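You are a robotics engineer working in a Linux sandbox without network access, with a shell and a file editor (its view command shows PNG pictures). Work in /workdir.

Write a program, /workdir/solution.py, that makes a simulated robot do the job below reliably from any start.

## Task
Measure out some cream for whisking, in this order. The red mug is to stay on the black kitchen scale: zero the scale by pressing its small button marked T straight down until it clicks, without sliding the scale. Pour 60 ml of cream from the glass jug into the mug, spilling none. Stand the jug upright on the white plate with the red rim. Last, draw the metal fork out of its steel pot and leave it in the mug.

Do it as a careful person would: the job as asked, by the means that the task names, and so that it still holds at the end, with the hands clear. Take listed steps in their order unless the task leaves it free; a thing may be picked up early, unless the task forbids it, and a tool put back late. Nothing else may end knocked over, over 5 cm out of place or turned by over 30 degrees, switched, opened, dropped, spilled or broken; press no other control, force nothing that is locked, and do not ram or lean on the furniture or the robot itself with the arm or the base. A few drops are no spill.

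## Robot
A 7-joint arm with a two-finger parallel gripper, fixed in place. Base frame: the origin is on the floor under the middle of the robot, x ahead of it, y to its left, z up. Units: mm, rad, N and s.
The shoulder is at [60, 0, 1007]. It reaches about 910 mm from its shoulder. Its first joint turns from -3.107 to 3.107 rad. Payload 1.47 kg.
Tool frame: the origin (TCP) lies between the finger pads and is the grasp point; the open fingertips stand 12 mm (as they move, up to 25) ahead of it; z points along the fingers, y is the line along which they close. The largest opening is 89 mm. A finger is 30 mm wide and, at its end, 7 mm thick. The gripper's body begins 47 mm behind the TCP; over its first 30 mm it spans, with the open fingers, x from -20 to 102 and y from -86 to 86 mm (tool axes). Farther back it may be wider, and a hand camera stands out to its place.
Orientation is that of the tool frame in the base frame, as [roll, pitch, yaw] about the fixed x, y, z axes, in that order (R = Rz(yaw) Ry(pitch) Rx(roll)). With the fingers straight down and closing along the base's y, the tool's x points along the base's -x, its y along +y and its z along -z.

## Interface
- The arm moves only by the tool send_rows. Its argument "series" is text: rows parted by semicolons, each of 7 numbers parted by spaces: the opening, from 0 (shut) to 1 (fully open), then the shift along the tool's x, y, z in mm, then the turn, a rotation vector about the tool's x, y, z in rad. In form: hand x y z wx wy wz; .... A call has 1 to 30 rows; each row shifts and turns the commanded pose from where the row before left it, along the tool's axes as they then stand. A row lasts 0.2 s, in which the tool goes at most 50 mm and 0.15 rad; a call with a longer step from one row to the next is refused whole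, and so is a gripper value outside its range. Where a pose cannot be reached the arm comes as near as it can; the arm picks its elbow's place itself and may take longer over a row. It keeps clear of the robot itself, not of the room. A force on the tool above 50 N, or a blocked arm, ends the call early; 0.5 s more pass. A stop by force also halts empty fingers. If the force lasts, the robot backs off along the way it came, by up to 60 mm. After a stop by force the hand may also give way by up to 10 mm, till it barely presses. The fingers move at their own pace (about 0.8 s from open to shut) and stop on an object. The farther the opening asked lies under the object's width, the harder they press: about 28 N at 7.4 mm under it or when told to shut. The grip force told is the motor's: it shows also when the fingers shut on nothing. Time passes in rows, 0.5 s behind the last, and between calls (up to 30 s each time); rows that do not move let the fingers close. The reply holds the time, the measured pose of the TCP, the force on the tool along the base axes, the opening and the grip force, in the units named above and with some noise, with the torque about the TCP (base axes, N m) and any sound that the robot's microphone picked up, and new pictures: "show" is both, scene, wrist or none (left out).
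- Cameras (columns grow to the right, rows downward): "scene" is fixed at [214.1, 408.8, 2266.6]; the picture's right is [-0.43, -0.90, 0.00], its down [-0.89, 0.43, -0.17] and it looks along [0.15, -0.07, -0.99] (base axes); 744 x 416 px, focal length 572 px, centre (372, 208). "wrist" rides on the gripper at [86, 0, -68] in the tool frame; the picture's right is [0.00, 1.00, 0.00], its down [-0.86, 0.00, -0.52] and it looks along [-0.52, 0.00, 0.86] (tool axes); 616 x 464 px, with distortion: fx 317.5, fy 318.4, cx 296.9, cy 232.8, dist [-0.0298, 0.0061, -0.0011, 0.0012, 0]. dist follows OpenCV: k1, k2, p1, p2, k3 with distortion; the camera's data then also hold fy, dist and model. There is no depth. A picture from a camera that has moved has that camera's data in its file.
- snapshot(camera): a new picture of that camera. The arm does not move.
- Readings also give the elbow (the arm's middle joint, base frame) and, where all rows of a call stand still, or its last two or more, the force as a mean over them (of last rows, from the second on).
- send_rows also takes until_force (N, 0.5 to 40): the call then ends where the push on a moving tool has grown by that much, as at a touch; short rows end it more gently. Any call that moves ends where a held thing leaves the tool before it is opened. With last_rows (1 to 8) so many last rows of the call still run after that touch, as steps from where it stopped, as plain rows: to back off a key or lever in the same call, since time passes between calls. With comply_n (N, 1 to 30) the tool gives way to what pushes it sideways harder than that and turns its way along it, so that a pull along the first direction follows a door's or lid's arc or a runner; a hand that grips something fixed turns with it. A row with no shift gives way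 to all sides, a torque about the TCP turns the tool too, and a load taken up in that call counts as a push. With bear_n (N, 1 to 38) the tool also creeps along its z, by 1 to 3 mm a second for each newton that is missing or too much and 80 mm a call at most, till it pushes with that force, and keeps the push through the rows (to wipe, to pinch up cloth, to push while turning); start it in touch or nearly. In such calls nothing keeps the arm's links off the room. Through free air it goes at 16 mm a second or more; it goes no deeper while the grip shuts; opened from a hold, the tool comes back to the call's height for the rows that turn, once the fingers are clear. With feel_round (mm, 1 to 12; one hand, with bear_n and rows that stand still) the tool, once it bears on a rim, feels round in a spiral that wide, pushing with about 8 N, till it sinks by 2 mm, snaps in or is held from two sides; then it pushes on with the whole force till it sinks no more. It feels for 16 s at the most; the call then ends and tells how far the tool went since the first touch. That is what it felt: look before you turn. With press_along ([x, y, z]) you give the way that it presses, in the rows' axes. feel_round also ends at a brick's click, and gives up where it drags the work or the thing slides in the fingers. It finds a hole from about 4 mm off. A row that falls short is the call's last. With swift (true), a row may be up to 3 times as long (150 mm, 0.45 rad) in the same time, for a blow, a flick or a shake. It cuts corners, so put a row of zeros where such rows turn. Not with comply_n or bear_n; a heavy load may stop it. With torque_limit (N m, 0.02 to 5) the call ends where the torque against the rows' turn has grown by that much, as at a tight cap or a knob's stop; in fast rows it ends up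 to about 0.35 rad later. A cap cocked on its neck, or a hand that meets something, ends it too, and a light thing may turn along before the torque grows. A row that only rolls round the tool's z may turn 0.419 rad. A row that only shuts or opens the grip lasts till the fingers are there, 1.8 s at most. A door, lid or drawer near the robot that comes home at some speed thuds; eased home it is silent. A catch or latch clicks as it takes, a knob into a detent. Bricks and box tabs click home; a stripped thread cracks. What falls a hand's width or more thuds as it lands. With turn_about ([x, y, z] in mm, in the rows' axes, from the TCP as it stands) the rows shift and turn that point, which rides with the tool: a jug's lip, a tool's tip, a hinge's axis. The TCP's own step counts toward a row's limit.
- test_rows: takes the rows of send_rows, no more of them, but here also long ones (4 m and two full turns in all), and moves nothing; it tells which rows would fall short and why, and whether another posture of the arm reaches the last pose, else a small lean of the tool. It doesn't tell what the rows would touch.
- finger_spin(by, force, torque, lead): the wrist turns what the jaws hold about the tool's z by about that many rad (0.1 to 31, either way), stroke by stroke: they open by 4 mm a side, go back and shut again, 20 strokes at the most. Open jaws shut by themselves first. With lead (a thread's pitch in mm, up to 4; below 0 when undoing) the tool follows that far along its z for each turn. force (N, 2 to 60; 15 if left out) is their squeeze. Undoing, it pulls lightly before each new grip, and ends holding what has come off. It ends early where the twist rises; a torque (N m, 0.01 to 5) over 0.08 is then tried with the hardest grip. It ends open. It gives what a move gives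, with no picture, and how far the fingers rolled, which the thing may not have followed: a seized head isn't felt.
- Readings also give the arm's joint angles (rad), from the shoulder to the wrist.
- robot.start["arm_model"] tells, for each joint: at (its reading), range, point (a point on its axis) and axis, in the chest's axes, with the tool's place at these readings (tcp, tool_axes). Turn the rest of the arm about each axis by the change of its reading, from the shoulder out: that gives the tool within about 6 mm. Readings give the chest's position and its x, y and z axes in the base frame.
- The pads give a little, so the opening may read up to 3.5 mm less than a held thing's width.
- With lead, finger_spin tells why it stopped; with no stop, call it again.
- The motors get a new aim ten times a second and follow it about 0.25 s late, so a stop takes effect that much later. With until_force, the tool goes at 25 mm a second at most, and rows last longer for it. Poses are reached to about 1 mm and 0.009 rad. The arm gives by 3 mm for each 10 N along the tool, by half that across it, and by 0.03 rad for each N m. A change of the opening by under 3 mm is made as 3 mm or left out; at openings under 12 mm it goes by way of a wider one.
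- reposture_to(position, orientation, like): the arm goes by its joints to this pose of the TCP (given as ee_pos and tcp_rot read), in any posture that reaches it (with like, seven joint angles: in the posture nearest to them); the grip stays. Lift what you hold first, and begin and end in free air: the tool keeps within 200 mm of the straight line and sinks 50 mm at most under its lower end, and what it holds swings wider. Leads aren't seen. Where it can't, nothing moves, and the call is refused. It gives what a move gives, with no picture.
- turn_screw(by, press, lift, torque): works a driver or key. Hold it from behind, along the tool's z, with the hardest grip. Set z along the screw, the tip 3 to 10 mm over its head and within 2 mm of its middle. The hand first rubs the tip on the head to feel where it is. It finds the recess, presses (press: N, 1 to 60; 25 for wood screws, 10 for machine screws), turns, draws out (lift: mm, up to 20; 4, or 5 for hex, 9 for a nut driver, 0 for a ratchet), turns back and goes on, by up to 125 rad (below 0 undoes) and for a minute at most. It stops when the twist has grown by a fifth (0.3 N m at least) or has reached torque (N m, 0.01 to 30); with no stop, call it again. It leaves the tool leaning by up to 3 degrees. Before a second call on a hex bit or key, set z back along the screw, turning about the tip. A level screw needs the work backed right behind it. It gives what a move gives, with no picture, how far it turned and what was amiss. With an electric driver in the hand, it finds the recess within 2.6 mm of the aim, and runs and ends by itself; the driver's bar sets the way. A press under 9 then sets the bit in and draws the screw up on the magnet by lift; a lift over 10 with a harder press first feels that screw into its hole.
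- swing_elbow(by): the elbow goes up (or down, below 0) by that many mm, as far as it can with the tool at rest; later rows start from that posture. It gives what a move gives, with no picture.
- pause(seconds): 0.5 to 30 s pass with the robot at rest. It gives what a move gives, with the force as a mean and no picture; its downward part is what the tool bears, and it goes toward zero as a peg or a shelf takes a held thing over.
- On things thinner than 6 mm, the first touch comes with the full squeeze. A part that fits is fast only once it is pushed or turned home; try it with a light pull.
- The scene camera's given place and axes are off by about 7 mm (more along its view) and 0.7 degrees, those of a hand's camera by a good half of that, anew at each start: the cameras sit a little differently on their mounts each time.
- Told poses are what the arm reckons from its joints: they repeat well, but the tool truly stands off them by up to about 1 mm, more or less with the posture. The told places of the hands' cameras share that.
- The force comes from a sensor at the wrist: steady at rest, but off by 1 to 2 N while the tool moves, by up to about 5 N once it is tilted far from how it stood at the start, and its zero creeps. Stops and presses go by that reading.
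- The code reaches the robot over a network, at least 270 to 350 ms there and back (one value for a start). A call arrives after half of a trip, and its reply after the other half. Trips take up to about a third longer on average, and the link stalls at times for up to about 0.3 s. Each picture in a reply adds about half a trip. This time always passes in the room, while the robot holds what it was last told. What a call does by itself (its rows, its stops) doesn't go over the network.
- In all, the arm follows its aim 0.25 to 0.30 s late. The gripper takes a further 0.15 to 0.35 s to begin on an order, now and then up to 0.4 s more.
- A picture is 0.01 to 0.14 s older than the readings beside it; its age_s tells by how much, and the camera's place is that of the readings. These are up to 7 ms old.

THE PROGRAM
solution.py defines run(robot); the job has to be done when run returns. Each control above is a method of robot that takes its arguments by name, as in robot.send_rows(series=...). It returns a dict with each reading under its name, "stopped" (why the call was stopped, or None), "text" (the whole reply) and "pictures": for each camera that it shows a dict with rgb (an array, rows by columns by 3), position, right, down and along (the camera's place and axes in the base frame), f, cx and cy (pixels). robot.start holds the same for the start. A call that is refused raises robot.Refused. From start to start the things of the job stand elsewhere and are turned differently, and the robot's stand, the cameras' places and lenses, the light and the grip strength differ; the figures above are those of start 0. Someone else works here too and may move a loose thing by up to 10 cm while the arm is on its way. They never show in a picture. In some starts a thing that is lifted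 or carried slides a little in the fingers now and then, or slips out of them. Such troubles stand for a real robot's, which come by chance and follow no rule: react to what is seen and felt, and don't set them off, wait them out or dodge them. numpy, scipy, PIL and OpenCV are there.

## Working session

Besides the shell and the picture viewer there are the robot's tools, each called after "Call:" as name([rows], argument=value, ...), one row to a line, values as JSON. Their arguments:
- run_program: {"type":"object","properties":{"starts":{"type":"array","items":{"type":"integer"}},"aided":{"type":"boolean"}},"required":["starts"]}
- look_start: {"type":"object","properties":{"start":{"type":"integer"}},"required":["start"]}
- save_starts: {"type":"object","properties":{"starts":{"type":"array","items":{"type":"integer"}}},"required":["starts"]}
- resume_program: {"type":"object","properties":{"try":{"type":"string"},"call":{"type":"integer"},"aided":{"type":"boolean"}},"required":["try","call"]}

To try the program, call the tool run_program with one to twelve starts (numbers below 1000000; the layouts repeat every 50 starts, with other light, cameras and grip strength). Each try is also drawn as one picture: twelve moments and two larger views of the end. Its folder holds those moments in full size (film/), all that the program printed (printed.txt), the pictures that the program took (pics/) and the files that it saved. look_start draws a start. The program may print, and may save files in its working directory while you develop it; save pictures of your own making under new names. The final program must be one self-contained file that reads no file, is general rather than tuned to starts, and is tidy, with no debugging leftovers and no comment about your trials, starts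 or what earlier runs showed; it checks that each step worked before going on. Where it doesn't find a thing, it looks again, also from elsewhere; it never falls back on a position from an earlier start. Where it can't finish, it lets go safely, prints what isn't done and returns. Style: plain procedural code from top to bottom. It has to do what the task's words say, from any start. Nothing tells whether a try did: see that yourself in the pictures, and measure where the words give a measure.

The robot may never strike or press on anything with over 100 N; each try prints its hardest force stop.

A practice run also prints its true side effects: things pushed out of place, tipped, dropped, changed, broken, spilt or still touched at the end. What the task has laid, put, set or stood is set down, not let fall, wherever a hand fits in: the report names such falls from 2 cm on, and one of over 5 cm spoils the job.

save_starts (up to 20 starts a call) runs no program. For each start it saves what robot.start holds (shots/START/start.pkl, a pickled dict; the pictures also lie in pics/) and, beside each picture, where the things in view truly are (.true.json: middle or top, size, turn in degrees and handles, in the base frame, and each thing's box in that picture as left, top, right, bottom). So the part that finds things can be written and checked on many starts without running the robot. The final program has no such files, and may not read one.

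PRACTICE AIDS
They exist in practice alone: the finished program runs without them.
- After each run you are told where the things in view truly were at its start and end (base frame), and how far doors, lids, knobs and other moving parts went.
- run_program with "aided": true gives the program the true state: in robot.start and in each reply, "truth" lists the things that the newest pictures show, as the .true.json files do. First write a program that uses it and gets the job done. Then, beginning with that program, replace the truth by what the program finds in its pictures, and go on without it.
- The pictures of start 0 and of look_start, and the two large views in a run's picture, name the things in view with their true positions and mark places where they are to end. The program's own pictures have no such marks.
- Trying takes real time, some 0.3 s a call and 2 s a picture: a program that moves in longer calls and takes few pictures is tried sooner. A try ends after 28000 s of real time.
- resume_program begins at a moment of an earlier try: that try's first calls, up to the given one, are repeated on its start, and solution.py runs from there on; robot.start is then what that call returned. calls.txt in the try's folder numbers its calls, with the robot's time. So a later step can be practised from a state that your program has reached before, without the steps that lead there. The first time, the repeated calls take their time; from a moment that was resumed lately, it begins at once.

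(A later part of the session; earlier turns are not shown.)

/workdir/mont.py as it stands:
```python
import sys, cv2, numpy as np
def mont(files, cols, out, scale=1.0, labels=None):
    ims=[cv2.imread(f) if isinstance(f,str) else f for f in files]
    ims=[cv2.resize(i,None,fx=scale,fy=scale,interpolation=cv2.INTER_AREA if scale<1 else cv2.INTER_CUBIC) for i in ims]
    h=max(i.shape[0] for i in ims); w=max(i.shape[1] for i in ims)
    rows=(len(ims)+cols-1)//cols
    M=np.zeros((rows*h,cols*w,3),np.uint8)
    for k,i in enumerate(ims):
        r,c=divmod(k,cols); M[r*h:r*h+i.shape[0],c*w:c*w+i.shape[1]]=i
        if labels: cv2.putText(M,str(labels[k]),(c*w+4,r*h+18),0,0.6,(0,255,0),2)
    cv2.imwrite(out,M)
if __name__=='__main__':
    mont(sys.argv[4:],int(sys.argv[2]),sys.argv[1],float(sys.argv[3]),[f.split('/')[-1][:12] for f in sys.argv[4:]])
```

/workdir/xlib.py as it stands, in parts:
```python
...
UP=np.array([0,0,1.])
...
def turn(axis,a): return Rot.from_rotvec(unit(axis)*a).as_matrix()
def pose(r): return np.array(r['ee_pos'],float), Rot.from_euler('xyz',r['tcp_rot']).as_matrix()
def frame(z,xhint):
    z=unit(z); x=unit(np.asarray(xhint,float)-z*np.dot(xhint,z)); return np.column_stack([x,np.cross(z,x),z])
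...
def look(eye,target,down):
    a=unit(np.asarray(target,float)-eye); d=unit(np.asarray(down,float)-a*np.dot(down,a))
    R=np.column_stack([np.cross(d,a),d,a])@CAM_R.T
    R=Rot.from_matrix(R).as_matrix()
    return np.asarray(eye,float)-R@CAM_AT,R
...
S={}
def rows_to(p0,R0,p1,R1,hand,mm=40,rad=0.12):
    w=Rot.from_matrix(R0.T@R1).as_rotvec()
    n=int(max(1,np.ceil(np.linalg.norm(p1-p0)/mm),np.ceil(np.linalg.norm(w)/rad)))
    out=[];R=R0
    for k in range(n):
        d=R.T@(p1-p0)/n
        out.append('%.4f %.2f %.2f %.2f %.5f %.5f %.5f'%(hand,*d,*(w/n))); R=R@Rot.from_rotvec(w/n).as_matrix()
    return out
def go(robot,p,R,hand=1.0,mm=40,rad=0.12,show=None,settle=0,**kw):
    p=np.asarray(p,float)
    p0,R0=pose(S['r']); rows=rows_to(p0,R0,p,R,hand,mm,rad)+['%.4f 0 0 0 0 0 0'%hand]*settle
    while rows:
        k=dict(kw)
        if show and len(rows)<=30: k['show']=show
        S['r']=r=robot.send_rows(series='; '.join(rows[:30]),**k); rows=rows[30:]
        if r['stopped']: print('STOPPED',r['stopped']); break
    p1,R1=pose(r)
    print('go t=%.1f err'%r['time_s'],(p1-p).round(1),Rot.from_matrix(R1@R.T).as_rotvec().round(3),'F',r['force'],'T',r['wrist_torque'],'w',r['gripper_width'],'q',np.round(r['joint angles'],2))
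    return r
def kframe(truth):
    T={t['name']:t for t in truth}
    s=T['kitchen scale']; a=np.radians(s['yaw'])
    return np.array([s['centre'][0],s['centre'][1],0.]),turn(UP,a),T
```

```bash
cd /workdir; grep -v -E "^(chest|elbow|joint|tcp_rot|ee_pos|time_s)" runs/004_start7/printed.txt | head -64 | cut -c1-190; python3 -c "
from mont import mont
import glob
f=sorted(glob.glob('runs/004_start7/pics/*wrist.png'))
print(len(f))
f=[f[i] for i in (4,8,9,10,11,12,13,15,19)]
mont(f,3,'tmp/a.png',0.8,[x[-13:-10] for x in f])
"
```

```text
go t=5.0 err [0.2 0.3 0.2] [-0.001  0.     0.003] F [-1.2, 0.1, 0.1] T [0.0, -0.15, -0.08] w 88.8 q [ 0.82 -0.54 -0.02  1.95 -0.02  1.09  0.02]
go t=8.3 err [ 0.1 -0.3 -0.8] [-0.001  0.001 -0.006] F [-0.3, 0.0, -0.2] T [-0.01, -0.05, -0.01] w 0.0 q [ 1.08 -0.3  -0.37  2.12 -0.11  1.31 -1.31]
go t=10.3 err [0.2 0.1 0.4] [0.002 0.    0.005] F [-0.1, -0.1, 0.0] T [0.02, -0.02, 0.0] w 0.0 q [ 1.05 -0.22 -0.39  2.38 -0.1   0.97 -1.34]
STOPPED stopped in row 12: the force on the tool changed by as much as was asked; the commanded pose now lies on the row's line, as far along as the tool got
go t=13.7 err [0.4 0.7 7.2] [0.002 0.    0.005] F [-0.1, -0.2, 1.9] T [0.02, -0.02, 0.0] w 0.0 q [ 1.05 -0.19 -0.39  2.4  -0.09  0.92 -1.35]
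force: [-0.1, -0.2, 1.9]
wrist_torque: [0.02, -0.02, 0.0]
gripper_width: 0.0
gripper_force: 14.7
heard: click
stopped in row 12: the force on the tool changed by as much as was asked; the commanded pose now lies on the row's line, as far along as the tool got
go t=15.4 err [-1.5 -0.6 -0.7] [-0.002 -0.007 -0.004] F [-0.2, 0.2, 0.1] T [-0.02, -0.05, 0.01] w 0.0 q [ 1.03 -0.31 -0.32  2.13 -0.11  1.3  -1.31]
force: [-0.2, 0.2, 0.1]
wrist_torque: [-0.02, -0.05, 0.01]
gripper_width: 0.0
gripper_force: 17.0
go t=18.9 err [0.8 0.4 0.1] [-0.002  0.003 -0.005] F [-0.8, -0.1, 0.3] T [0.01, -0.09, -0.03] w 40.0 q [ 0.74 -0.75  0.11  2.64 -0.03  0.71  0.06]
go t=22.5 err [-1.8 -0.3  0.8] [0.    0.004 0.005] F [-1.6, 0.0, -0.5] T [0.01, -0.17, -0.04] w 40.0 q [ 1.35  0.34  0.66  1.68 -1.39  1.82  2.05]
go t=24.3 err [ 0.6 -0.5  0.2] [ 0.002 -0.002  0.002] F [-1.5, 0.1, -0.5] T [-0.01, -0.15, -0.05] w 40.0 q [ 1.37  0.49  0.61  1.8  -1.42  1.78  2.3 ]
go t=26.9 err [0.1 0.5 0. ] [ 0.    -0.003 -0.002] F [-1.5, 0.2, -0.8] T [0.0, -0.17, -0.05] w 40.0 q [ 1.29  0.48  0.57  1.85 -1.48  1.67  2.3 ]
go t=29.2 err [ 0.8 -0.2  0.1] [ 0.    -0.003 -0.004] F [-1.6, 0.3, -0.7] T [0.0, -0.16, -0.05] w 12.0 q [ 1.28  0.48  0.56  1.85 -1.48  1.67  2.3 ]
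   JUG {'centre': [245.0, 552.0, 935.0], 'yaw': -175.0, 'tilt': 0, 'foot_top_z': [870.0, 1000.0]}
force: [-1.6, 0.3, -0.7]
mean force: [-1.56, 0.34, -0.68]
wrist_torque: [0.0, -0.16, -0.05]
gripper_width: 12.0
gripper_force: 20.5
go t=31.8 err [-0.5  0.9 -0.9] [-0.001  0.005 -0.002] F [-1.2, 0.3, -4.9] T [-0.03, 0.01, -0.07] w 12.0 q [ 1.28  0.45  0.57  1.84 -1.46  1.67  2.27]
   JUG {'centre': [236.0, 552.0, 945.0], 'yaw': -175.0, 'tilt': 10, 'foot_top_z': [869.0, 1021.0]}
force: [-1.0, 0.3, -4.4]
mean force: [-1.12, 0.27, -4.51]
wrist_torque: [-0.01, -0.04, -0.06]
gripper_width: 12.0
gripper_force: 21.3
go t=38.2 err [ 0.4 -0.3 -0.2] [-0.     0.002 -0.001] F [-1.3, 0.3, -6.5] T [-0.02, 0.03, -0.06] w 12.0 q [ 1.27  0.38  0.58  1.82 -1.44  1.67  2.18]
   JUG {'centre': [218.0, 549.0, 986.0], 'yaw': -175.0, 'tilt': 31, 'foot_top_z': [894.0, 1078.0]}
go t=42.2 err [0.1 0.1 0.6] [-0.    -0.004  0.009] F [-0.3, 0.5, -7.4] T [-0.04, -0.03, -0.01] w 12.0 q [ 1.37  0.84  0.37  1.04 -1.22  2.3   2.21]
   JUG {'centre': [295.0, 466.0, 987.0], 'yaw': 136.0, 'tilt': 31, 'foot_top_z': [895.0, 1079.0]}
go t=44.4 err [-0.1  0.3  0.1] [-0.005 -0.005 -0.007] F [0.2, 0.4, -6.9] T [-0.11, -0.07, -0.04] w 12.0 q [ 1.18  0.63  0.48  1.16 -0.98  2.11  2.26]
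   JUG {'centre': [297.0, 464.0, 998.0], 'yaw': 135.0, 'tilt': 48, 'foot_top_z': [902.0, 1094.0]}
go t=46.7 err [-0.2 -0.3  0.3] [ 0.005  0.005 -0.002] F [0.1, 0.0, -6.5] T [-0.02, 0.0, 0.01] w 12.0 q [ 0.88  0.37  0.55  1.37 -0.68  1.82  2.18]
   JUG {'centre': [319.0, 441.0, 1006.0], 'yaw': 135.0, 'tilt': 47, 'foot_top_z': [910.0, 1102.0]}
go t=50.0 err [0.3 0.4 0.6] [-0.002 -0.     0.006] F [-0.9, 1.3, -4.2] T [-0.01, 0.0, 0.0] w 12.0 q [ 0.77  0.27  0.55  1.46 -0.55  1.69  2.09]
   JUG {'centre': [331.0, 430.0, 1006.0], 'yaw': 135.0, 'tilt': 48, 'foot_top_z': [910.0, 1102.0]}
go t=52.4 err [ 0.3 -0.4 -0.8] [ 0.002  0.001 -0.001] F [0.1, 0.4, -6.3] T [-0.06, 0.0, -0.02] w 12.0 q [ 0.74  0.25  0.54  1.47 -0.51  1.67  2.08]
   JUG {'centre': [332.0, 428.0, 1008.0], 'yaw': 135.0, 'tilt': 49, 'foot_top_z': [912.0, 1104.0]}
go t=54.8 err [-0.4  0.1 -0.1] [-0.001 -0.001  0.001] F [0.0, 0.2, -6.1] T [-0.03, -0.01, -0.01] w 12.0 q [ 0.72  0.24  0.54  1.47 -0.48  1.66  2.05]
   JUG {'centre': [334.0, 427.0, 1011.0], 'yaw': 135.0, 'tilt': 48, 'foot_top_z': [915.0, 1107.0]}
go t=57.2 err [ 0.7  0.  -0. ] [-0.     0.001  0.   ] F [-0.2, 0.0, -6.3] T [-0.02, -0.03, 0.0] w 12.0 q [ 0.7   0.22  0.54  1.48 -0.44  1.64  2.03]
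   JUG {'centre': [336.0, 425.0, 1014.0], 'yaw': 135.0, 'tilt': 48, 'foot_top_z': [918.0, 1110.0]}
go t=59.6 err [-0.4  0.2  0.1] [ 0.    -0.002 -0.   ] F [0.0, 0.1, -5.9] T [-0.01, 0.0, 0.0] w 12.0 q [ 0.68  0.2   0.53  1.48 -0.41  1.62  2.  ]
   JUG {'centre': [337.0, 424.0, 1016.0], 'yaw': 135.0, 'tilt': 48, 'foot_top_z': [920.0, 1113.0]}
go t=62.0 err [ 0.3 -0.2  0.3] [-0.001  0.001 -0.   ] F [-0.2, 0.1, -6.1] T [-0.02, -0.04, 0.01] w 12.0 q [ 0.66  0.19  0.53  1.48 -0.37  1.61  1.98]
   JUG {'centre': [340.0, 421.0, 1019.0], 'yaw': 135.0, 'tilt': 48, 'foot_top_z': [923.0, 1115.0]}
go t=64.3 err [-0.2 -0.1 -0.2] [ 0.     0.002 -0.   ] F [-0.1, 0.2, -6.0] T [-0.04, -0.02, 0.0] w 12.0 q [ 0.64  0.18  0.52  1.49 -0.33  1.6   1.95]
   JUG {'centre': [340.0, 420.0, 1021.0], 'yaw': 135.0, 'tilt': 48, 'foot_top_z': [925.0, 1117.0]}
go t=66.7 err [ 0.4  0.2 -0.5] [ 0.001 -0.004  0.001] F [0.0, 0.2, -5.9] T [-0.03, -0.01, 0.0] w 12.0 q [ 0.61  0.16  0.52  1.5  -0.3   1.57  1.92]
   JUG {'centre': [343.0, 418.0, 1023.0], 'yaw': 135.0, 'tilt': 48, 'foot_top_z': [927.0, 1119.0]}
go t=69.1 err [-0.5 -0.5  0.2] [-0.004  0.001  0.001] F [-0.3, -0.1, -5.8] T [-0.01, -0.05, 0.01] w 12.0 q [ 0.6   0.15  0.51  1.5  -0.26  1.58  1.9 ]
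   JUG {'centre': [344.0, 415.0, 1026.0], 'yaw': 135.0, 'tilt': 48, 'foot_top_z': [930.0, 1122.0]}
force: [-0.3, -0.1, -5.8]
mean force: [-0.16, -0.02, -5.86]
wrist_torque: [-0.01, -0.05, 0.01]
gripper_width: 12.0
30
```

View /workdir/tmp/a.png

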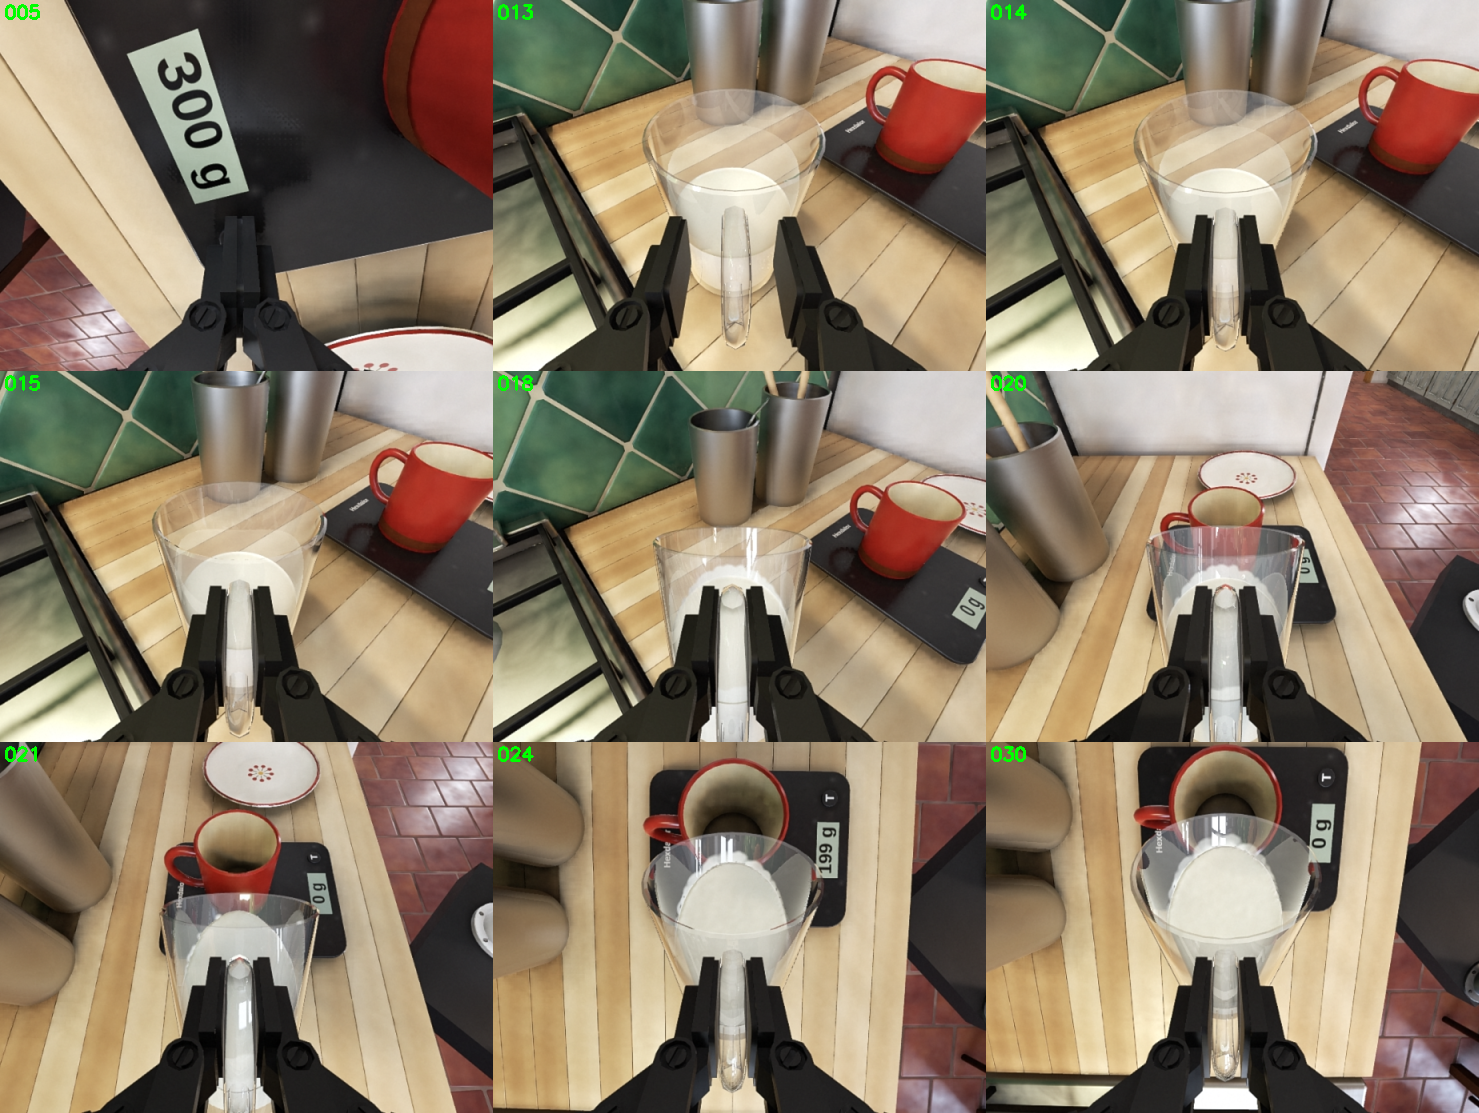

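```bash
cd /workdir; sed -i "s/^    print('go t=/    if S.get('v',1): print('go t=/" xlib.py; cat > e3.py <<'E'
def jug(r):
    return [t for t in r['truth'] if t['name']=='cream jug'][0]
def run(robot):
    S['r']=robot.start; S['v']=0
    o,K,T=kframe(robot.start['truth'])
    P=lambda *a:o+K@np.array(a,float)
    V=lambda *a:K@np.array(a,float)
    p,R=look(P(-200,-20,1300),P(-200,30,870),V(0,-1,0)); r=go(robot,p,R,0.45,show='wrist',settle=1)
    for phi,gx,gz in [(75,-88,105),(80,-84,85),(80,-84,65),(80,-78,45),(45,-82,100),(45,-80,85),(20,-76,95),(0,-74,100),(0,-80,92),(0,-86,92)]:
        j=jug(r); a=np.radians(j['yaw']); d=-np.array([np.cos(a),np.sin(a),0]); c=np.array(j['centre'])+d*23.5; c[2]=870
        J=np.column_stack([d,np.cross(UP,d),UP]); f=np.radians(phi)
        G=frame([np.sin(f),0,-np.cos(f)],[np.cos(f),0,np.sin(f)]); g=np.array([gx,0,gz])
        def put(c,hand,back=0,**k): return go(robot,c+J@(g-G[:,2]*back),J@G,hand,**k)
        put(c+[0,0,30],0.45,60)
        put(c,0.45,0,mm=15)
        r0=put(c,0,0,show='wrist',settle=6)
        r1=put(c+[0,0,15],0,mm=3,show='wrist',settle=5)
        j1=jug(r1)
        print(phi,gx,gz,'w',r0['gripper_width'],r1['gripper_width'],r1['gripper_force'],'dF',np.round(J.T@(np.array(r1['mean force'])-r0['mean force']),2),'dT',np.round(J.T@(np.array(r1['wrist_torque'])-r0['wrist_torque']),2),'tilt',j1['tilt'],j1['foot_top_z'],np.round(J.T@(np.array(j1['centre'])-j['centre'])))
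        put(c,0,mm=3)
        put(c,0.45,settle=4)
        r=put(c+[0,0,30],0.45,60,show='wrist')
E
cat xlib.py e3.py > solution.py
```

```text
(no output)
```

Call:
run_program(starts=[7], aided=true)

```text
start 7: the program ran to its end; ended at 145 s after 71 calls; force stops 2, the hardest at 52 N; side effects: none; picture: runs/005_start7/film.png
truly, at the start (base frame, mm): kitchen scale tare button middle [374.0, 240.0, 889.0], slid to -0.0 (shut 0.0, open 2.0); cream jug middle [246.0, 552.0, 935.0], turned -175.0 degrees; mug middle [422.0, 366.0, 934.0], turned 45.0 degrees; dessert plate middle [554.0, 149.0, 882.0], turned 59.0 degrees; fork middle [516.0, 578.0, 964.0], turned -101.0 degrees; kitchen scale middle [396.0, 339.0, 879.0], turned -45.0 degrees
truly, at the end (base frame, mm): cream jug middle [240.0, 555.0, 935.0], turned -178.0 degrees; mug middle [422.0, 366.0, 934.0], turned 45.0 degrees; dessert plate middle [554.0, 149.0, 882.0], turned 59.0 degrees; fork middle [516.0, 578.0, 964.0], turned -101.0 degrees; kitchen scale middle [396.0, 339.0, 879.0], turned -45.0 degrees; utensil pot middle [516.0, 587.0, 945.0], turned -45.0 degrees; wooden spoon middle [597.0, 478.0, 1028.0], turned -16.0 degrees; utensil pot middle [587.0, 488.0, 955.0], turned -45.0 degrees; wooden spatula middle [603.0, 518.0, 1029.0], turned 65.0 degrees
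truly, parts that move: kitchen scale tare button slides from 0 (shut) to 2 (open) mm: -0 at the start, -0 to -0 on the way, -0 at the end
75 -88 105 w 12.0 12.0 20.8 dF [ 0.78  0.63 -4.26] dT [-0.09  0.17  0.06] tilt 9 [869.0, 1019.0] [-7.  1.  9.]
80 -84 85 w 11.6 11.6 21.0 dF [ 0.36  0.07 -5.58] dT [0.   0.5  0.05] tilt 5 [872.0, 1015.0] [-1.  0.  8.]
80 -84 65 w 12.0 12.0 21.0 dF [-13.03  11.22 -17.43] dT [ 0.57 -0.44 -1.1 ] tilt 2 [870.0, 1005.0] [1. 2. 2.]
STOPPED stopped in row 3: the force on the tool passed its limit at 52 N (the readings are from after the stop); the commanded pose is now the measured one
STOPPED stopped in row 3: the force on the tool passed its limit at 50 N (the readings are from after the stop); the commanded pose is now the measured one
80 -78 45 w 12.0 12.0 20.9 dF [ 12.55  10.39 -28.93] dT [ 0.09 -0.25 -0.93] tilt 1 [870.0, 1001.0] [1. 3. 1.]
45 -82 100 w 11.6 11.6 21.7 dF [-0.37 -0.98 -5.76] dT [ 0.08  0.43 -0.02] tilt 0 [884.0, 1015.0] [ 0.  1. 14.]
45 -80 85 w 11.6 11.6 20.8 dF [ 1.16 -0.01 -3.16] dT [-0.01  0.04 -0.06] tilt 7 [869.0, 1015.0] [0. 0. 7.]
20 -76 95 w 11.6 11.6 21.6 dF [-0.4  -0.48 -3.22] dT [-0.01  0.22 -0.02] tilt 7 [869.0, 1016.0] [-3. -1.  7.]
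0 -74 100 w 12.0 12.0 20.8 dF [ 1.12 -0.2  -3.04] dT [-0.06  0.01 -0.06] tilt 7 [869.0, 1016.0] [-2.  0.  7.]
0 -80 92 w 12.0 12.0 21.2 dF [ 0.3  -0.16 -2.42] dT [-0.   -0.02  0.  ] tilt 6 [869.0, 1014.0] [-1.  0.  7.]
0 -86 92 w 12.0 12.0 21.2 dF [ 0.7  -0.4  -3.17] dT [ 0.    0.06 -0.04] tilt 6 [869.0, 1014.0] [-2. -1.  6.]
```

```bash
cd /workdir; cat > e4.py <<'E'
def jug(r):
    return [t for t in r['truth'] if t['name']=='cream jug'][0]
def run(robot):
    S['r']=robot.start; S['v']=0
    o,K,T=kframe(robot.start['truth'])
    P=lambda *a:o+K@np.array(a,float)
    V=lambda *a:K@np.array(a,float)
    p,R=look(P(-200,-20,1300),P(-200,30,870),V(0,-1,0)); r=go(robot,p,R,0,show='wrist',settle=1)
    j=jug(r); a=np.radians(j['yaw']); d=-np.array([np.cos(a),np.sin(a),0]); c=np.array(j['centre'])+d*23.5; c[2]=870
    J=np.column_stack([d,np.cross(UP,d),UP])
    for phi,ax,az in [(0,-68,122),(0,-85,122),(0,-95,112),(15,-68,122),(30,-72,118),(45,-77,112),(60,-82,102),(75,-85,92)]:
        f=np.radians(phi); G=frame([np.sin(f),0,-np.cos(f)],[np.cos(f),0,np.sin(f)]); g=np.array([ax,0,az])
        go(robot,c+J@(g-G[:,2]*45),J@G,0,settle=2)
        r=go(robot,c+J@(g-G[:,2]*10),J@G,0,mm=1.5,until_force=1.5)
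        tip=J.T@(np.array(r['ee_pos'])-c)+G[:,2]*25
        print(phi,'tip',tip.round(1),'support',round(-tip@G[:,2],1),r['force'])
        go(robot,c+J@(g-G[:,2]*50),J@G,0)
    r=go(robot,c+J@(g-G[:,2]*80),J@G,0.45,show='wrist')
    for phi,gx,gz in [(45,-82,100),(45,-78,104),(45,-74,108),(45,-70,112),(45,-86,104),(45,-82,108),(45,-78,112),(45,-78,96),(45,-74,100),(60,-80,100),(60,-82,95),(60,-84,90),(60,-76,95),(60,-78,90),(30,-76,106),(30,-72,110),(30,-72,116)]:
        j=jug(r); a=np.radians(j['yaw']); d=-np.array([np.cos(a),np.sin(a),0]); c=np.array(j['centre'])+d*23.5; c[2]=870
        J=np.column_stack([d,np.cross(UP,d),UP]); f=np.radians(phi)
        G=frame([np.sin(f),0,-np.cos(f)],[np.cos(f),0,np.sin(f)]); g=np.array([gx,0,gz])
        def put(c,hand,back=0,**k): return go(robot,c+J@(g-G[:,2]*back),J@G,hand,**k)
        put(c,0.45,0,mm=15)
        r0=put(c,0,0,settle=6)
        r1=put(c+[0,0,15],0,mm=3,show='wrist',settle=5)
        j1=jug(r1); robot.pause(seconds=10); j2=jug(robot.snapshot(camera='wrist'))
        print(phi,gx,gz,'w',r1['gripper_width'],r1['gripper_force'],'dF',np.round(J.T@(np.array(r1['mean force'])-r0['mean force']),1),'dT',np.round(J.T@(np.array(r1['wrist_torque'])-r0['wrist_torque']),2),'tilt',j1['tilt'],j1['foot_top_z'],np.round(J.T@(np.array(j1['centre'])-j['centre'])),'later',j2['tilt'],j2['foot_top_z'])
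        put(c,0,mm=3)
        put(c,0.45,settle=4)
        r=put(c,0.45,40,show='wrist')
E
cat xlib.py e4.py > solution.py
```

```text
(no output)
```

Call:
run_program(starts=[7], aided=true)

```text
start 7: the program ran to its end; ended at 459 s after 162 calls; force stops 0; side effects: none; picture: runs/006_start7/film.png
truly, at the start (base frame, mm): kitchen scale tare button middle [374.0, 240.0, 889.0], slid to -0.0 (shut 0.0, open 2.0); cream jug middle [246.0, 552.0, 935.0], turned -175.0 degrees; mug middle [422.0, 366.0, 934.0], turned 45.0 degrees; dessert plate middle [554.0, 149.0, 882.0], turned 59.0 degrees; fork middle [516.0, 578.0, 964.0], turned -101.0 degrees; kitchen scale middle [396.0, 339.0, 879.0], turned -45.0 degrees
truly, at the end (base frame, mm): kitchen scale tare button middle [374.0, 240.0, 889.0], slid to -0.0 (shut 0.0, open 2.0); cream jug middle [235.0, 553.0, 935.0], turned -178.0 degrees; mug middle [422.0, 366.0, 934.0], turned 45.0 degrees; dessert plate middle [554.0, 149.0, 882.0], turned 59.0 degrees; fork middle [516.0, 578.0, 964.0], turned -101.0 degrees; kitchen scale middle [396.0, 339.0, 879.0], turned -45.0 degrees; utensil pot middle [516.0, 587.0, 945.0], turned -45.0 degrees; utensil pot middle [587.0, 488.0, 955.0], turned -45.0 degrees; wooden spoon middle [597.0, 478.0, 1028.0], turned -16.0 degrees; wooden spatula middle [603.0, 518.0, 1029.0], turned 65.0 degrees
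truly, parts that move: kitchen scale tare button slides from 0 (shut) to 2 (open) mm: -0 at the start, -0 to -0 on the way, -0 at the end
as asked; the commanded pose now lies on the row's line, as far along as the tool got
60 tip [-85.1   0.8 103.8] support 125.6 [-1.6, 0.3, 0.0]
STOPPED stopped in row 14: the force on the tool changed by as much as was asked; the commanded pose now lies on the row's line, as far along as the tool got
75 tip [-86.5  -0.   93.2] support 107.7 [-1.8, 0.3, -0.8]
45 -82 100 w 11.6 20.8 dF [ 0.4  0.2 -5.8] dT [0.03 0.48 0.03] tilt 0 [886.0, 1017.0] [ 0.  0. 16.] later 1 [884.0, 1017.0]
45 -78 104 w 11.6 20.3 dF [ 0.1  0.2 -5.9] dT [-0.    0.41 -0.04] tilt 1 [883.0, 1015.0] [ 0.  0. 14.] later 1 [883.0, 1015.0]
45 -74 108 w 11.6 21.2 dF [-0.2  0.1 -5.6] dT [-0.01  0.39 -0.04] tilt 0 [883.0, 1014.0] [-0. -1. 14.] later 0 [883.0, 1015.0]
45 -70 112 w 12.0 21.4 dF [ 2.7  0.4 -7.4] dT [0.02 0.43 0.02] tilt 0 [881.0, 1012.0] [ 5. -0. 11.] later 0 [881.0, 1012.0]
45 -86 104 w 11.6 20.7 dF [ 0.3 -0.3 -5.9] dT [-0.02  0.47  0.01] tilt 0 [884.0, 1015.0] [-3.  0. 15.] later 1 [883.0, 1015.0]
45 -82 108 w 11.6 21.0 dF [ 0.2 -0.1 -6. ] dT [0.02 0.43 0.03] tilt 0 [884.0, 1015.0] [-0. -1. 15.] later 0 [884.0, 1015.0]
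45 -78 112 w 12.0 20.6 dF [ 0.2 -0.2 -5.8] dT [-0.01  0.44 -0.04] tilt 0 [884.0, 1015.0] [ 0.  0. 15.] later 0 [884.0, 1015.0]
45 -78 96 w 11.6 20.7 dF [ 0.3  0.2 -6.8] dT [-0.01  0.38 -0.02] tilt 0 [884.0, 1014.0] [ 2. -0. 14.] later 1 [882.0, 1015.0]
45 -74 100 w 11.6 21.1 dF [ 0.3  0.1 -5.7] dT [0.02 0.41 0.06] tilt 0 [884.0, 1015.0] [ 0.  0. 14.] later 0 [884.0, 1015.0]
60 -80 100 w 11.6 21.2 dF [-0.3 -0.3 -6.3] dT [ 0.04  0.46 -0.05] tilt 1 [881.0, 1015.0] [-1.  0. 13.] later 6 [872.0, 1017.0]
60 -82 95 w 11.6 21.1 dF [ 0.   0.3 -5.7] dT [0.01 0.44 0.02] tilt 2 [878.0, 1014.0] [-1. -1. 11.] later 5 [873.0, 1014.0]
60 -84 90 w 11.6 20.7 dF [-0.2  0.4 -4. ] dT [-0.07  0.17 -0.01] tilt 7 [869.0, 1015.0] [-1.  0.  7.] later 7 [869.0, 1016.0]
60 -76 95 w 11.6 20.3 dF [ 0.  -0.4 -6.1] dT [ 0.06  0.34 -0.02] tilt 0 [884.0, 1015.0] [ 0.  1. 15.] later 0 [884.0, 1015.0]
60 -78 90 w 11.6 20.8 dF [ 0.2  0.  -6. ] dT [ 0.    0.41 -0.04] tilt 2 [881.0, 1016.0] [-2.  1. 14.] later 5 [874.0, 1016.0]
30 -76 106 w 11.6 21.4 dF [ 0.3  0.2 -5.9] dT [-0.05  0.41 -0.02] tilt 1 [883.0, 1016.0] [ 0.  0. 14.] later 4 [877.0, 1016.0]
30 -72 110 w 11.6 20.9 dF [ 0.3 -0.  -5.8] dT [-0.02  0.39 -0.01] tilt 1 [882.0, 1016.0] [ 0.  0. 14.] later 1 [882.0, 1016.0]
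30 -72 116 w 11.6 20.4 dF [ 0.3 -0.4 -5.8] dT [ 0.01  0.4  -0.06] tilt 0 [883.0, 1015.0] [ 1.  1. 14.] later 0 [883.0, 1015.0]
```

```bash
cd /workdir; grep -v STOPPED $(ls -d runs/* | tail -1)/printed.txt
```

```text
0 tip [-66.8   0.3 117.2] support 117.2 [-0.3, -0.2, 0.3]
0 tip [-85.1   0.2 117.2] support 117.2 [-0.3, -0.1, 0.2]
0 tip [-95.9  -0.4 111.2] support 111.2 [-0.7, -0.4, 0.0]
15 tip [-67.5   0.2 119.3] support 132.7 [-0.3, -0.6, 0.8]
30 tip [-73.    0.8 118.9] support 139.5 [-0.9, -0.1, 0.5]
45 tip [-79.3  -0.5 114.4] support 137.0 [-0.9, 0.3, 0.0]
60 tip [-85.1   0.8 103.8] support 125.6 [-1.6, 0.3, 0.0]
75 tip [-86.5  -0.   93.2] support 107.7 [-1.8, 0.3, -0.8]
45 -82 100 w 11.6 20.8 dF [ 0.4  0.2 -5.8] dT [0.03 0.48 0.03] tilt 0 [886.0, 1017.0] [ 0.  0. 16.] later 1 [884.0, 1017.0]
45 -78 104 w 11.6 20.3 dF [ 0.1  0.2 -5.9] dT [-0.    0.41 -0.04] tilt 1 [883.0, 1015.0] [ 0.  0. 14.] later 1 [883.0, 1015.0]
45 -74 108 w 11.6 21.2 dF [-0.2  0.1 -5.6] dT [-0.01  0.39 -0.04] tilt 0 [883.0, 1014.0] [-0. -1. 14.] later 0 [883.0, 1015.0]
45 -70 112 w 12.0 21.4 dF [ 2.7  0.4 -7.4] dT [0.02 0.43 0.02] tilt 0 [881.0, 1012.0] [ 5. -0. 11.] later 0 [881.0, 1012.0]
45 -86 104 w 11.6 20.7 dF [ 0.3 -0.3 -5.9] dT [-0.02  0.47  0.01] tilt 0 [884.0, 1015.0] [-3.  0. 15.] later 1 [883.0, 1015.0]
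45 -82 108 w 11.6 21.0 dF [ 0.2 -0.1 -6. ] dT [0.02 0.43 0.03] tilt 0 [884.0, 1015.0] [-0. -1. 15.] later 0 [884.0, 1015.0]
45 -78 112 w 12.0 20.6 dF [ 0.2 -0.2 -5.8] dT [-0.01  0.44 -0.04] tilt 0 [884.0, 1015.0] [ 0.  0. 15.] later 0 [884.0, 1015.0]
45 -78 96 w 11.6 20.7 dF [ 0.3  0.2 -6.8] dT [-0.01  0.38 -0.02] tilt 0 [884.0, 1014.0] [ 2. -0. 14.] later 1 [882.0, 1015.0]
45 -74 100 w 11.6 21.1 dF [ 0.3  0.1 -5.7] dT [0.02 0.41 0.06] tilt 0 [884.0, 1015.0] [ 0.  0. 14.] later 0 [884.0, 1015.0]
60 -80 100 w 11.6 21.2 dF [-0.3 -0.3 -6.3] dT [ 0.04  0.46 -0.05] tilt 1 [881.0, 1015.0] [-1.  0. 13.] later 6 [872.0, 1017.0]
60 -82 95 w 11.6 21.1 dF [ 0.   0.3 -5.7] dT [0.01 0.44 0.02] tilt 2 [878.0, 1014.0] [-1. -1. 11.] later 5 [873.0, 1014.0]
60 -84 90 w 11.6 20.7 dF [-0.2  0.4 -4. ] dT [-0.07  0.17 -0.01] tilt 7 [869.0, 1015.0] [-1.  0.  7.] later 7 [869.0, 1016.0]
60 -76 95 w 11.6 20.3 dF [ 0.  -0.4 -6.1] dT [ 0.06  0.34 -0.02] tilt 0 [884.0, 1015.0] [ 0.  1. 15.] later 0 [884.0, 1015.0]
60 -78 90 w 11.6 20.8 dF [ 0.2  0.  -6. ] dT [ 0.    0.41 -0.04] tilt 2 [881.0, 1016.0] [-2.  1. 14.] later 5 [874.0, 1016.0]
30 -76 106 w 11.6 21.4 dF [ 0.3  0.2 -5.9] dT [-0.05  0.41 -0.02] tilt 1 [883.0, 1016.0] [ 0.  0. 14.] later 4 [877.0, 1016.0]
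30 -72 110 w 11.6 20.9 dF [ 0.3 -0.  -5.8] dT [-0.02  0.39 -0.01] tilt 1 [882.0, 1016.0] [ 0.  0. 14.] later 1 [882.0, 1016.0]
30 -72 116 w 11.6 20.4 dF [ 0.3 -0.4 -5.8] dT [ 0.01  0.4  -0.06] tilt 0 [883.0, 1015.0] [ 1.  1. 14.] later 0 [883.0, 1015.0]
```

```bash
cd /workdir; cat > e5.py <<'E'
def jug(r):
    return [t for t in r['truth'] if t['name']=='cream jug'][0]
def run(robot):
    S['r']=robot.start; S['v']=0
    o,K,T=kframe(robot.start['truth'])
    P=lambda *a:o+K@np.array(a,float)
    V=lambda *a:K@np.array(a,float)
    p,R=look(P(-200,-20,1300),P(-200,30,870),V(0,-1,0)); r=go(robot,p,R,0.35,show='wrist',settle=1)
    first=True
    for phi in (35,45,55,62):
      for s,e in [(-14,-6),(-9,-6),(-4,-6),(1,-3),(-4,0),(-9,0)]:
        j=jug(r); a=np.radians(j['yaw']); d=-np.array([np.cos(a),np.sin(a),0]); c=np.array(j['centre'])+d*23.5; c[2]=870
        J=np.column_stack([d,np.cross(UP,d),UP]); f=np.radians(phi)
        G=frame([np.sin(f),0,-np.cos(f)],[np.cos(f),0,np.sin(f)]); g=np.array([-74.5,0,111])+s*G[:,0]-e*G[:,2]
        p=c+J@g; R=J@G
        if first: go(robot,p-R[:,2]*60,R,0.35); first=False
        go(robot,p,R,0.35,mm=15)
        r0=go(robot,p,R,0,settle=4)
        r1=go(robot,p+[0,0,6],turn(J[:,1],0.2)@R,0,rad=0.025)
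        F=J.T@(np.array(r1['force'])-r0['mean force']); M=J.T@(np.array(r1['wrist_torque'])-r0['wrist_torque'])
        lever=(np.array([-68,0,98])-g)/1000
        print(phi,s,e,g.round(),'dF',F.round(1),'dT',M.round(2),'about grip %.2f'%(M-np.cross(lever,F))[1])
        r=go(robot,p+[0,0,6],turn(J[:,1],0.2)@R,0.35,settle=3,show='wrist')
E
cat xlib.py e5.py > solution.py
```

```text
(no output)
```

Call:
run_program(starts=[7], aided=true)

```text
start 7: the program ran to its end; ended at 192 s after 98 calls; force stops 0; side effects: none; picture: runs/007_start7/film.png
truly, at the start (base frame, mm): kitchen scale tare button middle [374.0, 240.0, 889.0], slid to -0.0 (shut 0.0, open 2.0); cream jug middle [246.0, 552.0, 935.0], turned -175.0 degrees; mug middle [422.0, 366.0, 934.0], turned 45.0 degrees; dessert plate middle [554.0, 149.0, 882.0], turned 59.0 degrees; fork middle [516.0, 578.0, 964.0], turned -101.0 degrees; kitchen scale middle [396.0, 339.0, 879.0], turned -45.0 degrees
truly, at the end (base frame, mm): kitchen scale tare button middle [374.0, 240.0, 889.0], slid to -0.0 (shut 0.0, open 2.0); cream jug middle [161.0, 538.0, 935.0], turned -172.0 degrees; mug middle [422.0, 366.0, 934.0], turned 45.0 degrees; dessert plate middle [554.0, 149.0, 882.0], turned 59.0 degrees; fork middle [516.0, 578.0, 964.0], turned -101.0 degrees; kitchen scale middle [396.0, 339.0, 879.0], turned -45.0 degrees; utensil pot middle [516.0, 587.0, 945.0], turned -45.0 degrees
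truly, parts that move: kitchen scale tare button slides from 0 (shut) to 2 (open) mm: -0 at the start, -0 to -0 on the way, -0 at the end
35 -14 -6 [-83.   0.  98.] dF [ 1.5  0.3 -2.9] dT [ 0.05 -0.1   0.03] about grip -0.15
35 -9 -6 [-78.   0. 101.] dF [ 2.5 -0.4 -0.7] dT [ 0.03 -0.36 -0.01] about grip -0.36
35 -4 -6 [-74.   0. 104.] dF [ 2.8  0.3 -0.7] dT [ 0.04 -0.44 -0.01] about grip -0.42
35 1 -3 [-72.   0. 109.] dF [ 2.4 -0.1 -1.2] dT [ 0.03 -0.3   0.05] about grip -0.28
35 -4 0 [-78.   0. 109.] dF [1.2 0.7 0.1] dT [-0.02 -0.3   0.03] about grip -0.29
35 -9 0 [-82.   0. 106.] dF [ 3.1  0.3 -1.1] dT [ 0.06 -0.3   0.06] about grip -0.29
45 -14 -6 [-80.   0.  97.] dF [ 1.3 -0.2 -0.6] dT [ 0.09 -0.37  0.01] about grip -0.38
45 -9 -6 [-77.   0. 100.] dF [ 0.6 -0.3 -1.2] dT [ 0.01 -0.14 -0.01] about grip -0.15
45 -4 -6 [-73.   0. 104.] dF [ 2.9  0.1 -0.6] dT [-0.   -0.34  0.  ] about grip -0.33
45 1 -3 [-72.   0. 110.] dF [ 3.1 -0.9 -2.2] dT [ 0.07 -0.41 -0.03] about grip -0.38
45 -4 0 [-77.   0. 108.] dF [1.5 0.2 0.5] dT [-0.02 -0.44  0.01] about grip -0.42
45 -9 0 [-81.   0. 105.] dF [ 3.1 -0.6 -0.1] dT [-0.14 -0.37  0.  ] about grip -0.35
55 -14 -6 [-78.   0.  96.] dF [ 3.5 -0.4 -0.7] dT [-0.08 -0.4   0.01] about grip -0.41
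55 -9 -6 [-75.   0. 100.] dF [ 2.6 -1.1 -1.3] dT [-0.17 -0.62 -0.03] about grip -0.62
55 -4 -6 [-72.   0. 104.] dF [ 2.2 -0.2 -2.3] dT [-0.05 -0.32 -0.04] about grip -0.31
55 1 -3 [-71.   0. 110.] dF [-0.2 -1.   0.9] dT [-0.04 -0.18 -0.1 ] about grip -0.18
55 -4 0 [-77.   0. 108.] dF [ 1.2  0.2 -0.3] dT [ 0.01 -0.35  0.06] about grip -0.34
55 -9 0 [-80.   0. 104.] dF [ 3.2 -0.5 -1.3] dT [-0.08 -0.45  0.03] about grip -0.45
62 -14 -6 [-76.   0.  96.] dF [ 3.   0.8 -2.6] dT [-0.01 -0.42 -0.03] about grip -0.45
62 -9 -6 [-73.   0. 100.] dF [ 3.4 -0.1 -1.1] dT [-0.1  -0.26 -0.05] about grip -0.26
62 -4 -6 [-71.   0. 105.] dF [1.5 1.  1.4] dT [-0.01 -0.25  0.07] about grip -0.24
62 1 -3 [-71.   0. 110.] dF [ 0.9  0.2 -1.1] dT [ 0.01 -0.01 -0.01] about grip -0.00
62 -4 0 [-76.   0. 107.] dF [-0.1  0.1 -0.5] dT [ 0.   -0.07  0.02] about grip -0.08
62 -9 0 [-79.   0. 103.] dF [ 1.  -0.6 -1.8] dT [-0.01 -0.19  0.06] about grip -0.20
```

```bash
cd /workdir; grep -v STOPPED $(ls -d runs/* | tail -1)/printed.txt | head -3
```

```text
35 -14 -6 [-83.   0.  98.] dF [ 1.5  0.3 -2.9] dT [ 0.05 -0.1   0.03] about grip -0.15
35 -9 -6 [-78.   0. 101.] dF [ 2.5 -0.4 -0.7] dT [ 0.03 -0.36 -0.01] about grip -0.36
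35 -4 -6 [-74.   0. 104.] dF [ 2.8  0.3 -0.7] dT [ 0.04 -0.44 -0.01] about grip -0.42
```

```bash
cd /workdir; cat > e6.py <<'E'
def tr(r,name):
    L=[t for t in r['truth'] if t['name']==name]
    return L[0] if L else None
def path(robot,pts,hand,mm=40,rad=0.12,show=None,settle=0,**kw):
    p0,R0=S['cmd']; rows=[]
    for p,R in pts:
        rows+=rows_to(p0,R0,p,R,hand,mm,rad); p0,R0=p,R
    rows+=['%.4f 0 0 0 0 0 0'%hand]*settle
    while rows:
        k=dict(kw)
        if show and len(rows)<=30: k['show']=show
        S['r']=r=robot.send_rows(series='; '.join(rows[:30]),**k); rows=rows[30:]
        if r['stopped']: print('STOPPED',r['stopped'][:70]); break
    p1,R1=pose(r); e=np.linalg.norm(p1-p0); ea=np.linalg.norm(Rot.from_matrix(R1@R0.T).as_rotvec())
    S['cmd']=(p1,R1) if r['stopped'] or e>4 or ea>0.03 else (p0,R0)
    j=tr(r,'cream jug') if show else None
    print('t=%.1f e %.1f %.3f'%(r['time_s'],e,ea),'F',r['force'],'w',r['gripper_width'],r['gripper_force'],'q',np.round(r['joint angles'],1),(j['centre'],j['tilt']) if j else '',r.get('heard',''))
    return r
def run(robot):
    S['r']=robot.start; S['cmd']=pose(robot.start)
    o,K,T=kframe(robot.start['truth'])
    P=lambda *a:o+K@np.array(a,float)
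    V=lambda *a:K@np.array(a,float)
    def mv(p,R,hand,**k): return path(robot,[(np.array(p,float),R)],hand,**k)
    p,R=look(P(0,-20,1370),P(0,30,870),V(0,-1,0))
    mv(p,S['cmd'][1],1,mm=48)
    r=robot.reposture_to(position=p.tolist(),orientation=Rot.from_matrix(R).as_euler('xyz').tolist(),like=[np.arctan2(p[1],p[0]-60),-0.55,0,1.95,0,1.1,0]); print(r['text']); S['cmd']=pose(r)
    r=robot.snapshot(camera='wrist')
    b=np.array(T['kitchen scale tare button']['handles'][0]); R=frame(-UP,V(-0.5,1,0))
    mv(*look(b+V(-30,0,230),b+V(-30,0,0),V(0,-1,0)),1,show='wrist')
    R=frame(-UP,V(1,0.3,0))
    mv(b+[0,0,130],R,0); mv(b+[0,0,32],R,0)
    mv(b+[0,0,15],R,0,mm=1.5,until_force=5)
    r=mv(b+[0,0,200],R,0)
    j=T['cream jug']; c=np.array(j['centre'])
    r=mv(*look(c+[0,0,290],c,V(0,-1,0)),1,show='wrist')
    j=tr(r,'cream jug'); a=np.radians(j['yaw']); d=-np.array([np.cos(a),np.sin(a),0]); c=np.array(j['centre'])+d*23.5; c[2]=870
    J=np.column_stack([d,np.cross(UP,d),UP]); phi=np.radians(55)
    G=frame([np.sin(phi),0,-np.cos(phi)],[np.cos(phi),0,np.sin(phi)]); g=np.array([-77.5,0,100.])
    def tool(c,J,back=0): return c+J@(g-G[:,2]*back),J@G
    mv(*tool(c+[0,0,30],J,70),0.45,show='wrist')
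    mv(*tool(c,J,40),0.45)
    mv(*tool(c,J),0.45,mm=12,show='wrist')
    mv(*tool(c,J),0,settle=4,show='wrist')
    Y=lambda deg:turn([0,1,0],np.radians(deg))
    edge=np.array([39,0,0.])
    def byedge(c,J,deg,h): return tool(c+J@edge+[0,0,h]-J@Y(deg)@edge,J@Y(deg))
    path(robot,[byedge(c,J,10,3),byedge(c,J,20,30)],0,mm=12,rad=0.06,show='wrist')
    mug=P(0,18,980); H=K@turn(UP,np.radians(20))
    def pour(th,inn=15,extra=0):
        Jt=H@Y(th); h=min(8+(41-inn)*np.tan(np.radians(92.6-th)),60) if inn<41 else 40
        return tool(mug+[0,0,h+extra]-H[:,0]*inn-Jt@[45,0,130],Jt)
    mv(*pour(20,60,30),0,mm=20,rad=0.06,show='wrist')
    path(robot,[pour(30,35,10),pour(40,18)],0,mm=10,rad=0.05,show='wrist')
    for th in list(np.arange(46,68.1,2)):
        mv(*pour(th),0,mm=10,rad=0.015,show='wrist',settle=2)
        if th in (60,62,64,66):
            for k in range(2): r=robot.snapshot(camera='wrist'); print('  snap',r['time_s'])
    path(robot,[pour(55),pour(40,18),pour(30,35,10),pour(20,60,30)],0,mm=12,rad=0.06,show='wrist')
    pl=np.array(T['dessert plate']['centre']); pl[2]=881
    hd=pl-P(0,-140,881); Jp=turn(UP,np.arctan2(hd[1],hd[0]))
    p,R=S['cmd']; mv(p+[0,0,60],R,0,mm=15)
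    mv(*byedge(pl,Jp,20,125),0,mm=25,rad=0.06,show='wrist')
    path(robot,[byedge(pl,Jp,20,30),byedge(pl,Jp,0,8)],0,mm=15,rad=0.06,show='wrist')
    mv(*byedge(pl,Jp,0,-10),0,mm=2,until_force=4,show='wrist')
    mv(*S['cmd'],0.45,settle=4)
    mv(*tool(pl+[0,0,20],Jp,60),0.45,mm=15,show='wrist')
    mv(*look(P(0,-20,1370),P(0,30,870),V(0,-1,0)),1,show='wrist')
    f=T['fork']; a=np.radians(f['yaw']); t=np.radians(f['tilt']-90); ax=np.array([np.cos(a)*np.sin(t),np.sin(a)*np.sin(t),np.cos(t)])
    tip=np.array(f['centre'])+ax*97.5; lean=np.array([np.cos(a),np.sin(a),0])
    for e in ((-170,140,1180),(-90,200,1200),(10,120,1180)):
        mv(*look(P(*e),P(-80,245,1020),V(0,-1,-1)),0.5,show='wrist')
    R=frame(-ax,-lean)
    mv(tip+ax*60,R,0.48,show='wrist')
    mv(tip+ax*1,R,0.48,mm=8,show='wrist',until_force=4)
    r=mv(tip+ax*1,R,0,settle=4,show='wrist')
    r=mv(tip+ax*30-lean*5,R,0,mm=8,show='wrist'); print(tr(r,'fork'))
    r=mv(tip+ax*60+[0,0,110],R,0,mm=15,show='wrist'); print(tr(r,'fork'))
    t=np.radians(32); ax2=lean*np.sin(t)+UP*np.cos(t); R2=frame(-ax2,-lean)
    foot=P(0,18,898)-lean*24
    r=mv(foot+ax2*(196+130),R2,0,mm=20,show='wrist'); print(tr(r,'fork'))
    r=mv(foot+ax2*(196+20),R2,0,mm=15,show='wrist'); print(tr(r,'fork'))
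    r=mv(foot+ax2*(196-10),R2,0,mm=2,until_force=2,show='wrist'); print(tr(r,'fork'))
    r=mv(*S['cmd'],0.5,settle=4,show='wrist'); print(tr(r,'fork'))
    p,R=S['cmd']; r=mv(p+ax2*80,R,0.5,mm=15,show='wrist'); print(tr(r,'fork'))
    mv(*look(P(0,-20,1370),P(0,30,870),V(0,-1,0)),1,show='wrist')
E
cat xlib.py e6.py > solution.py
```

```text
(no output)
```

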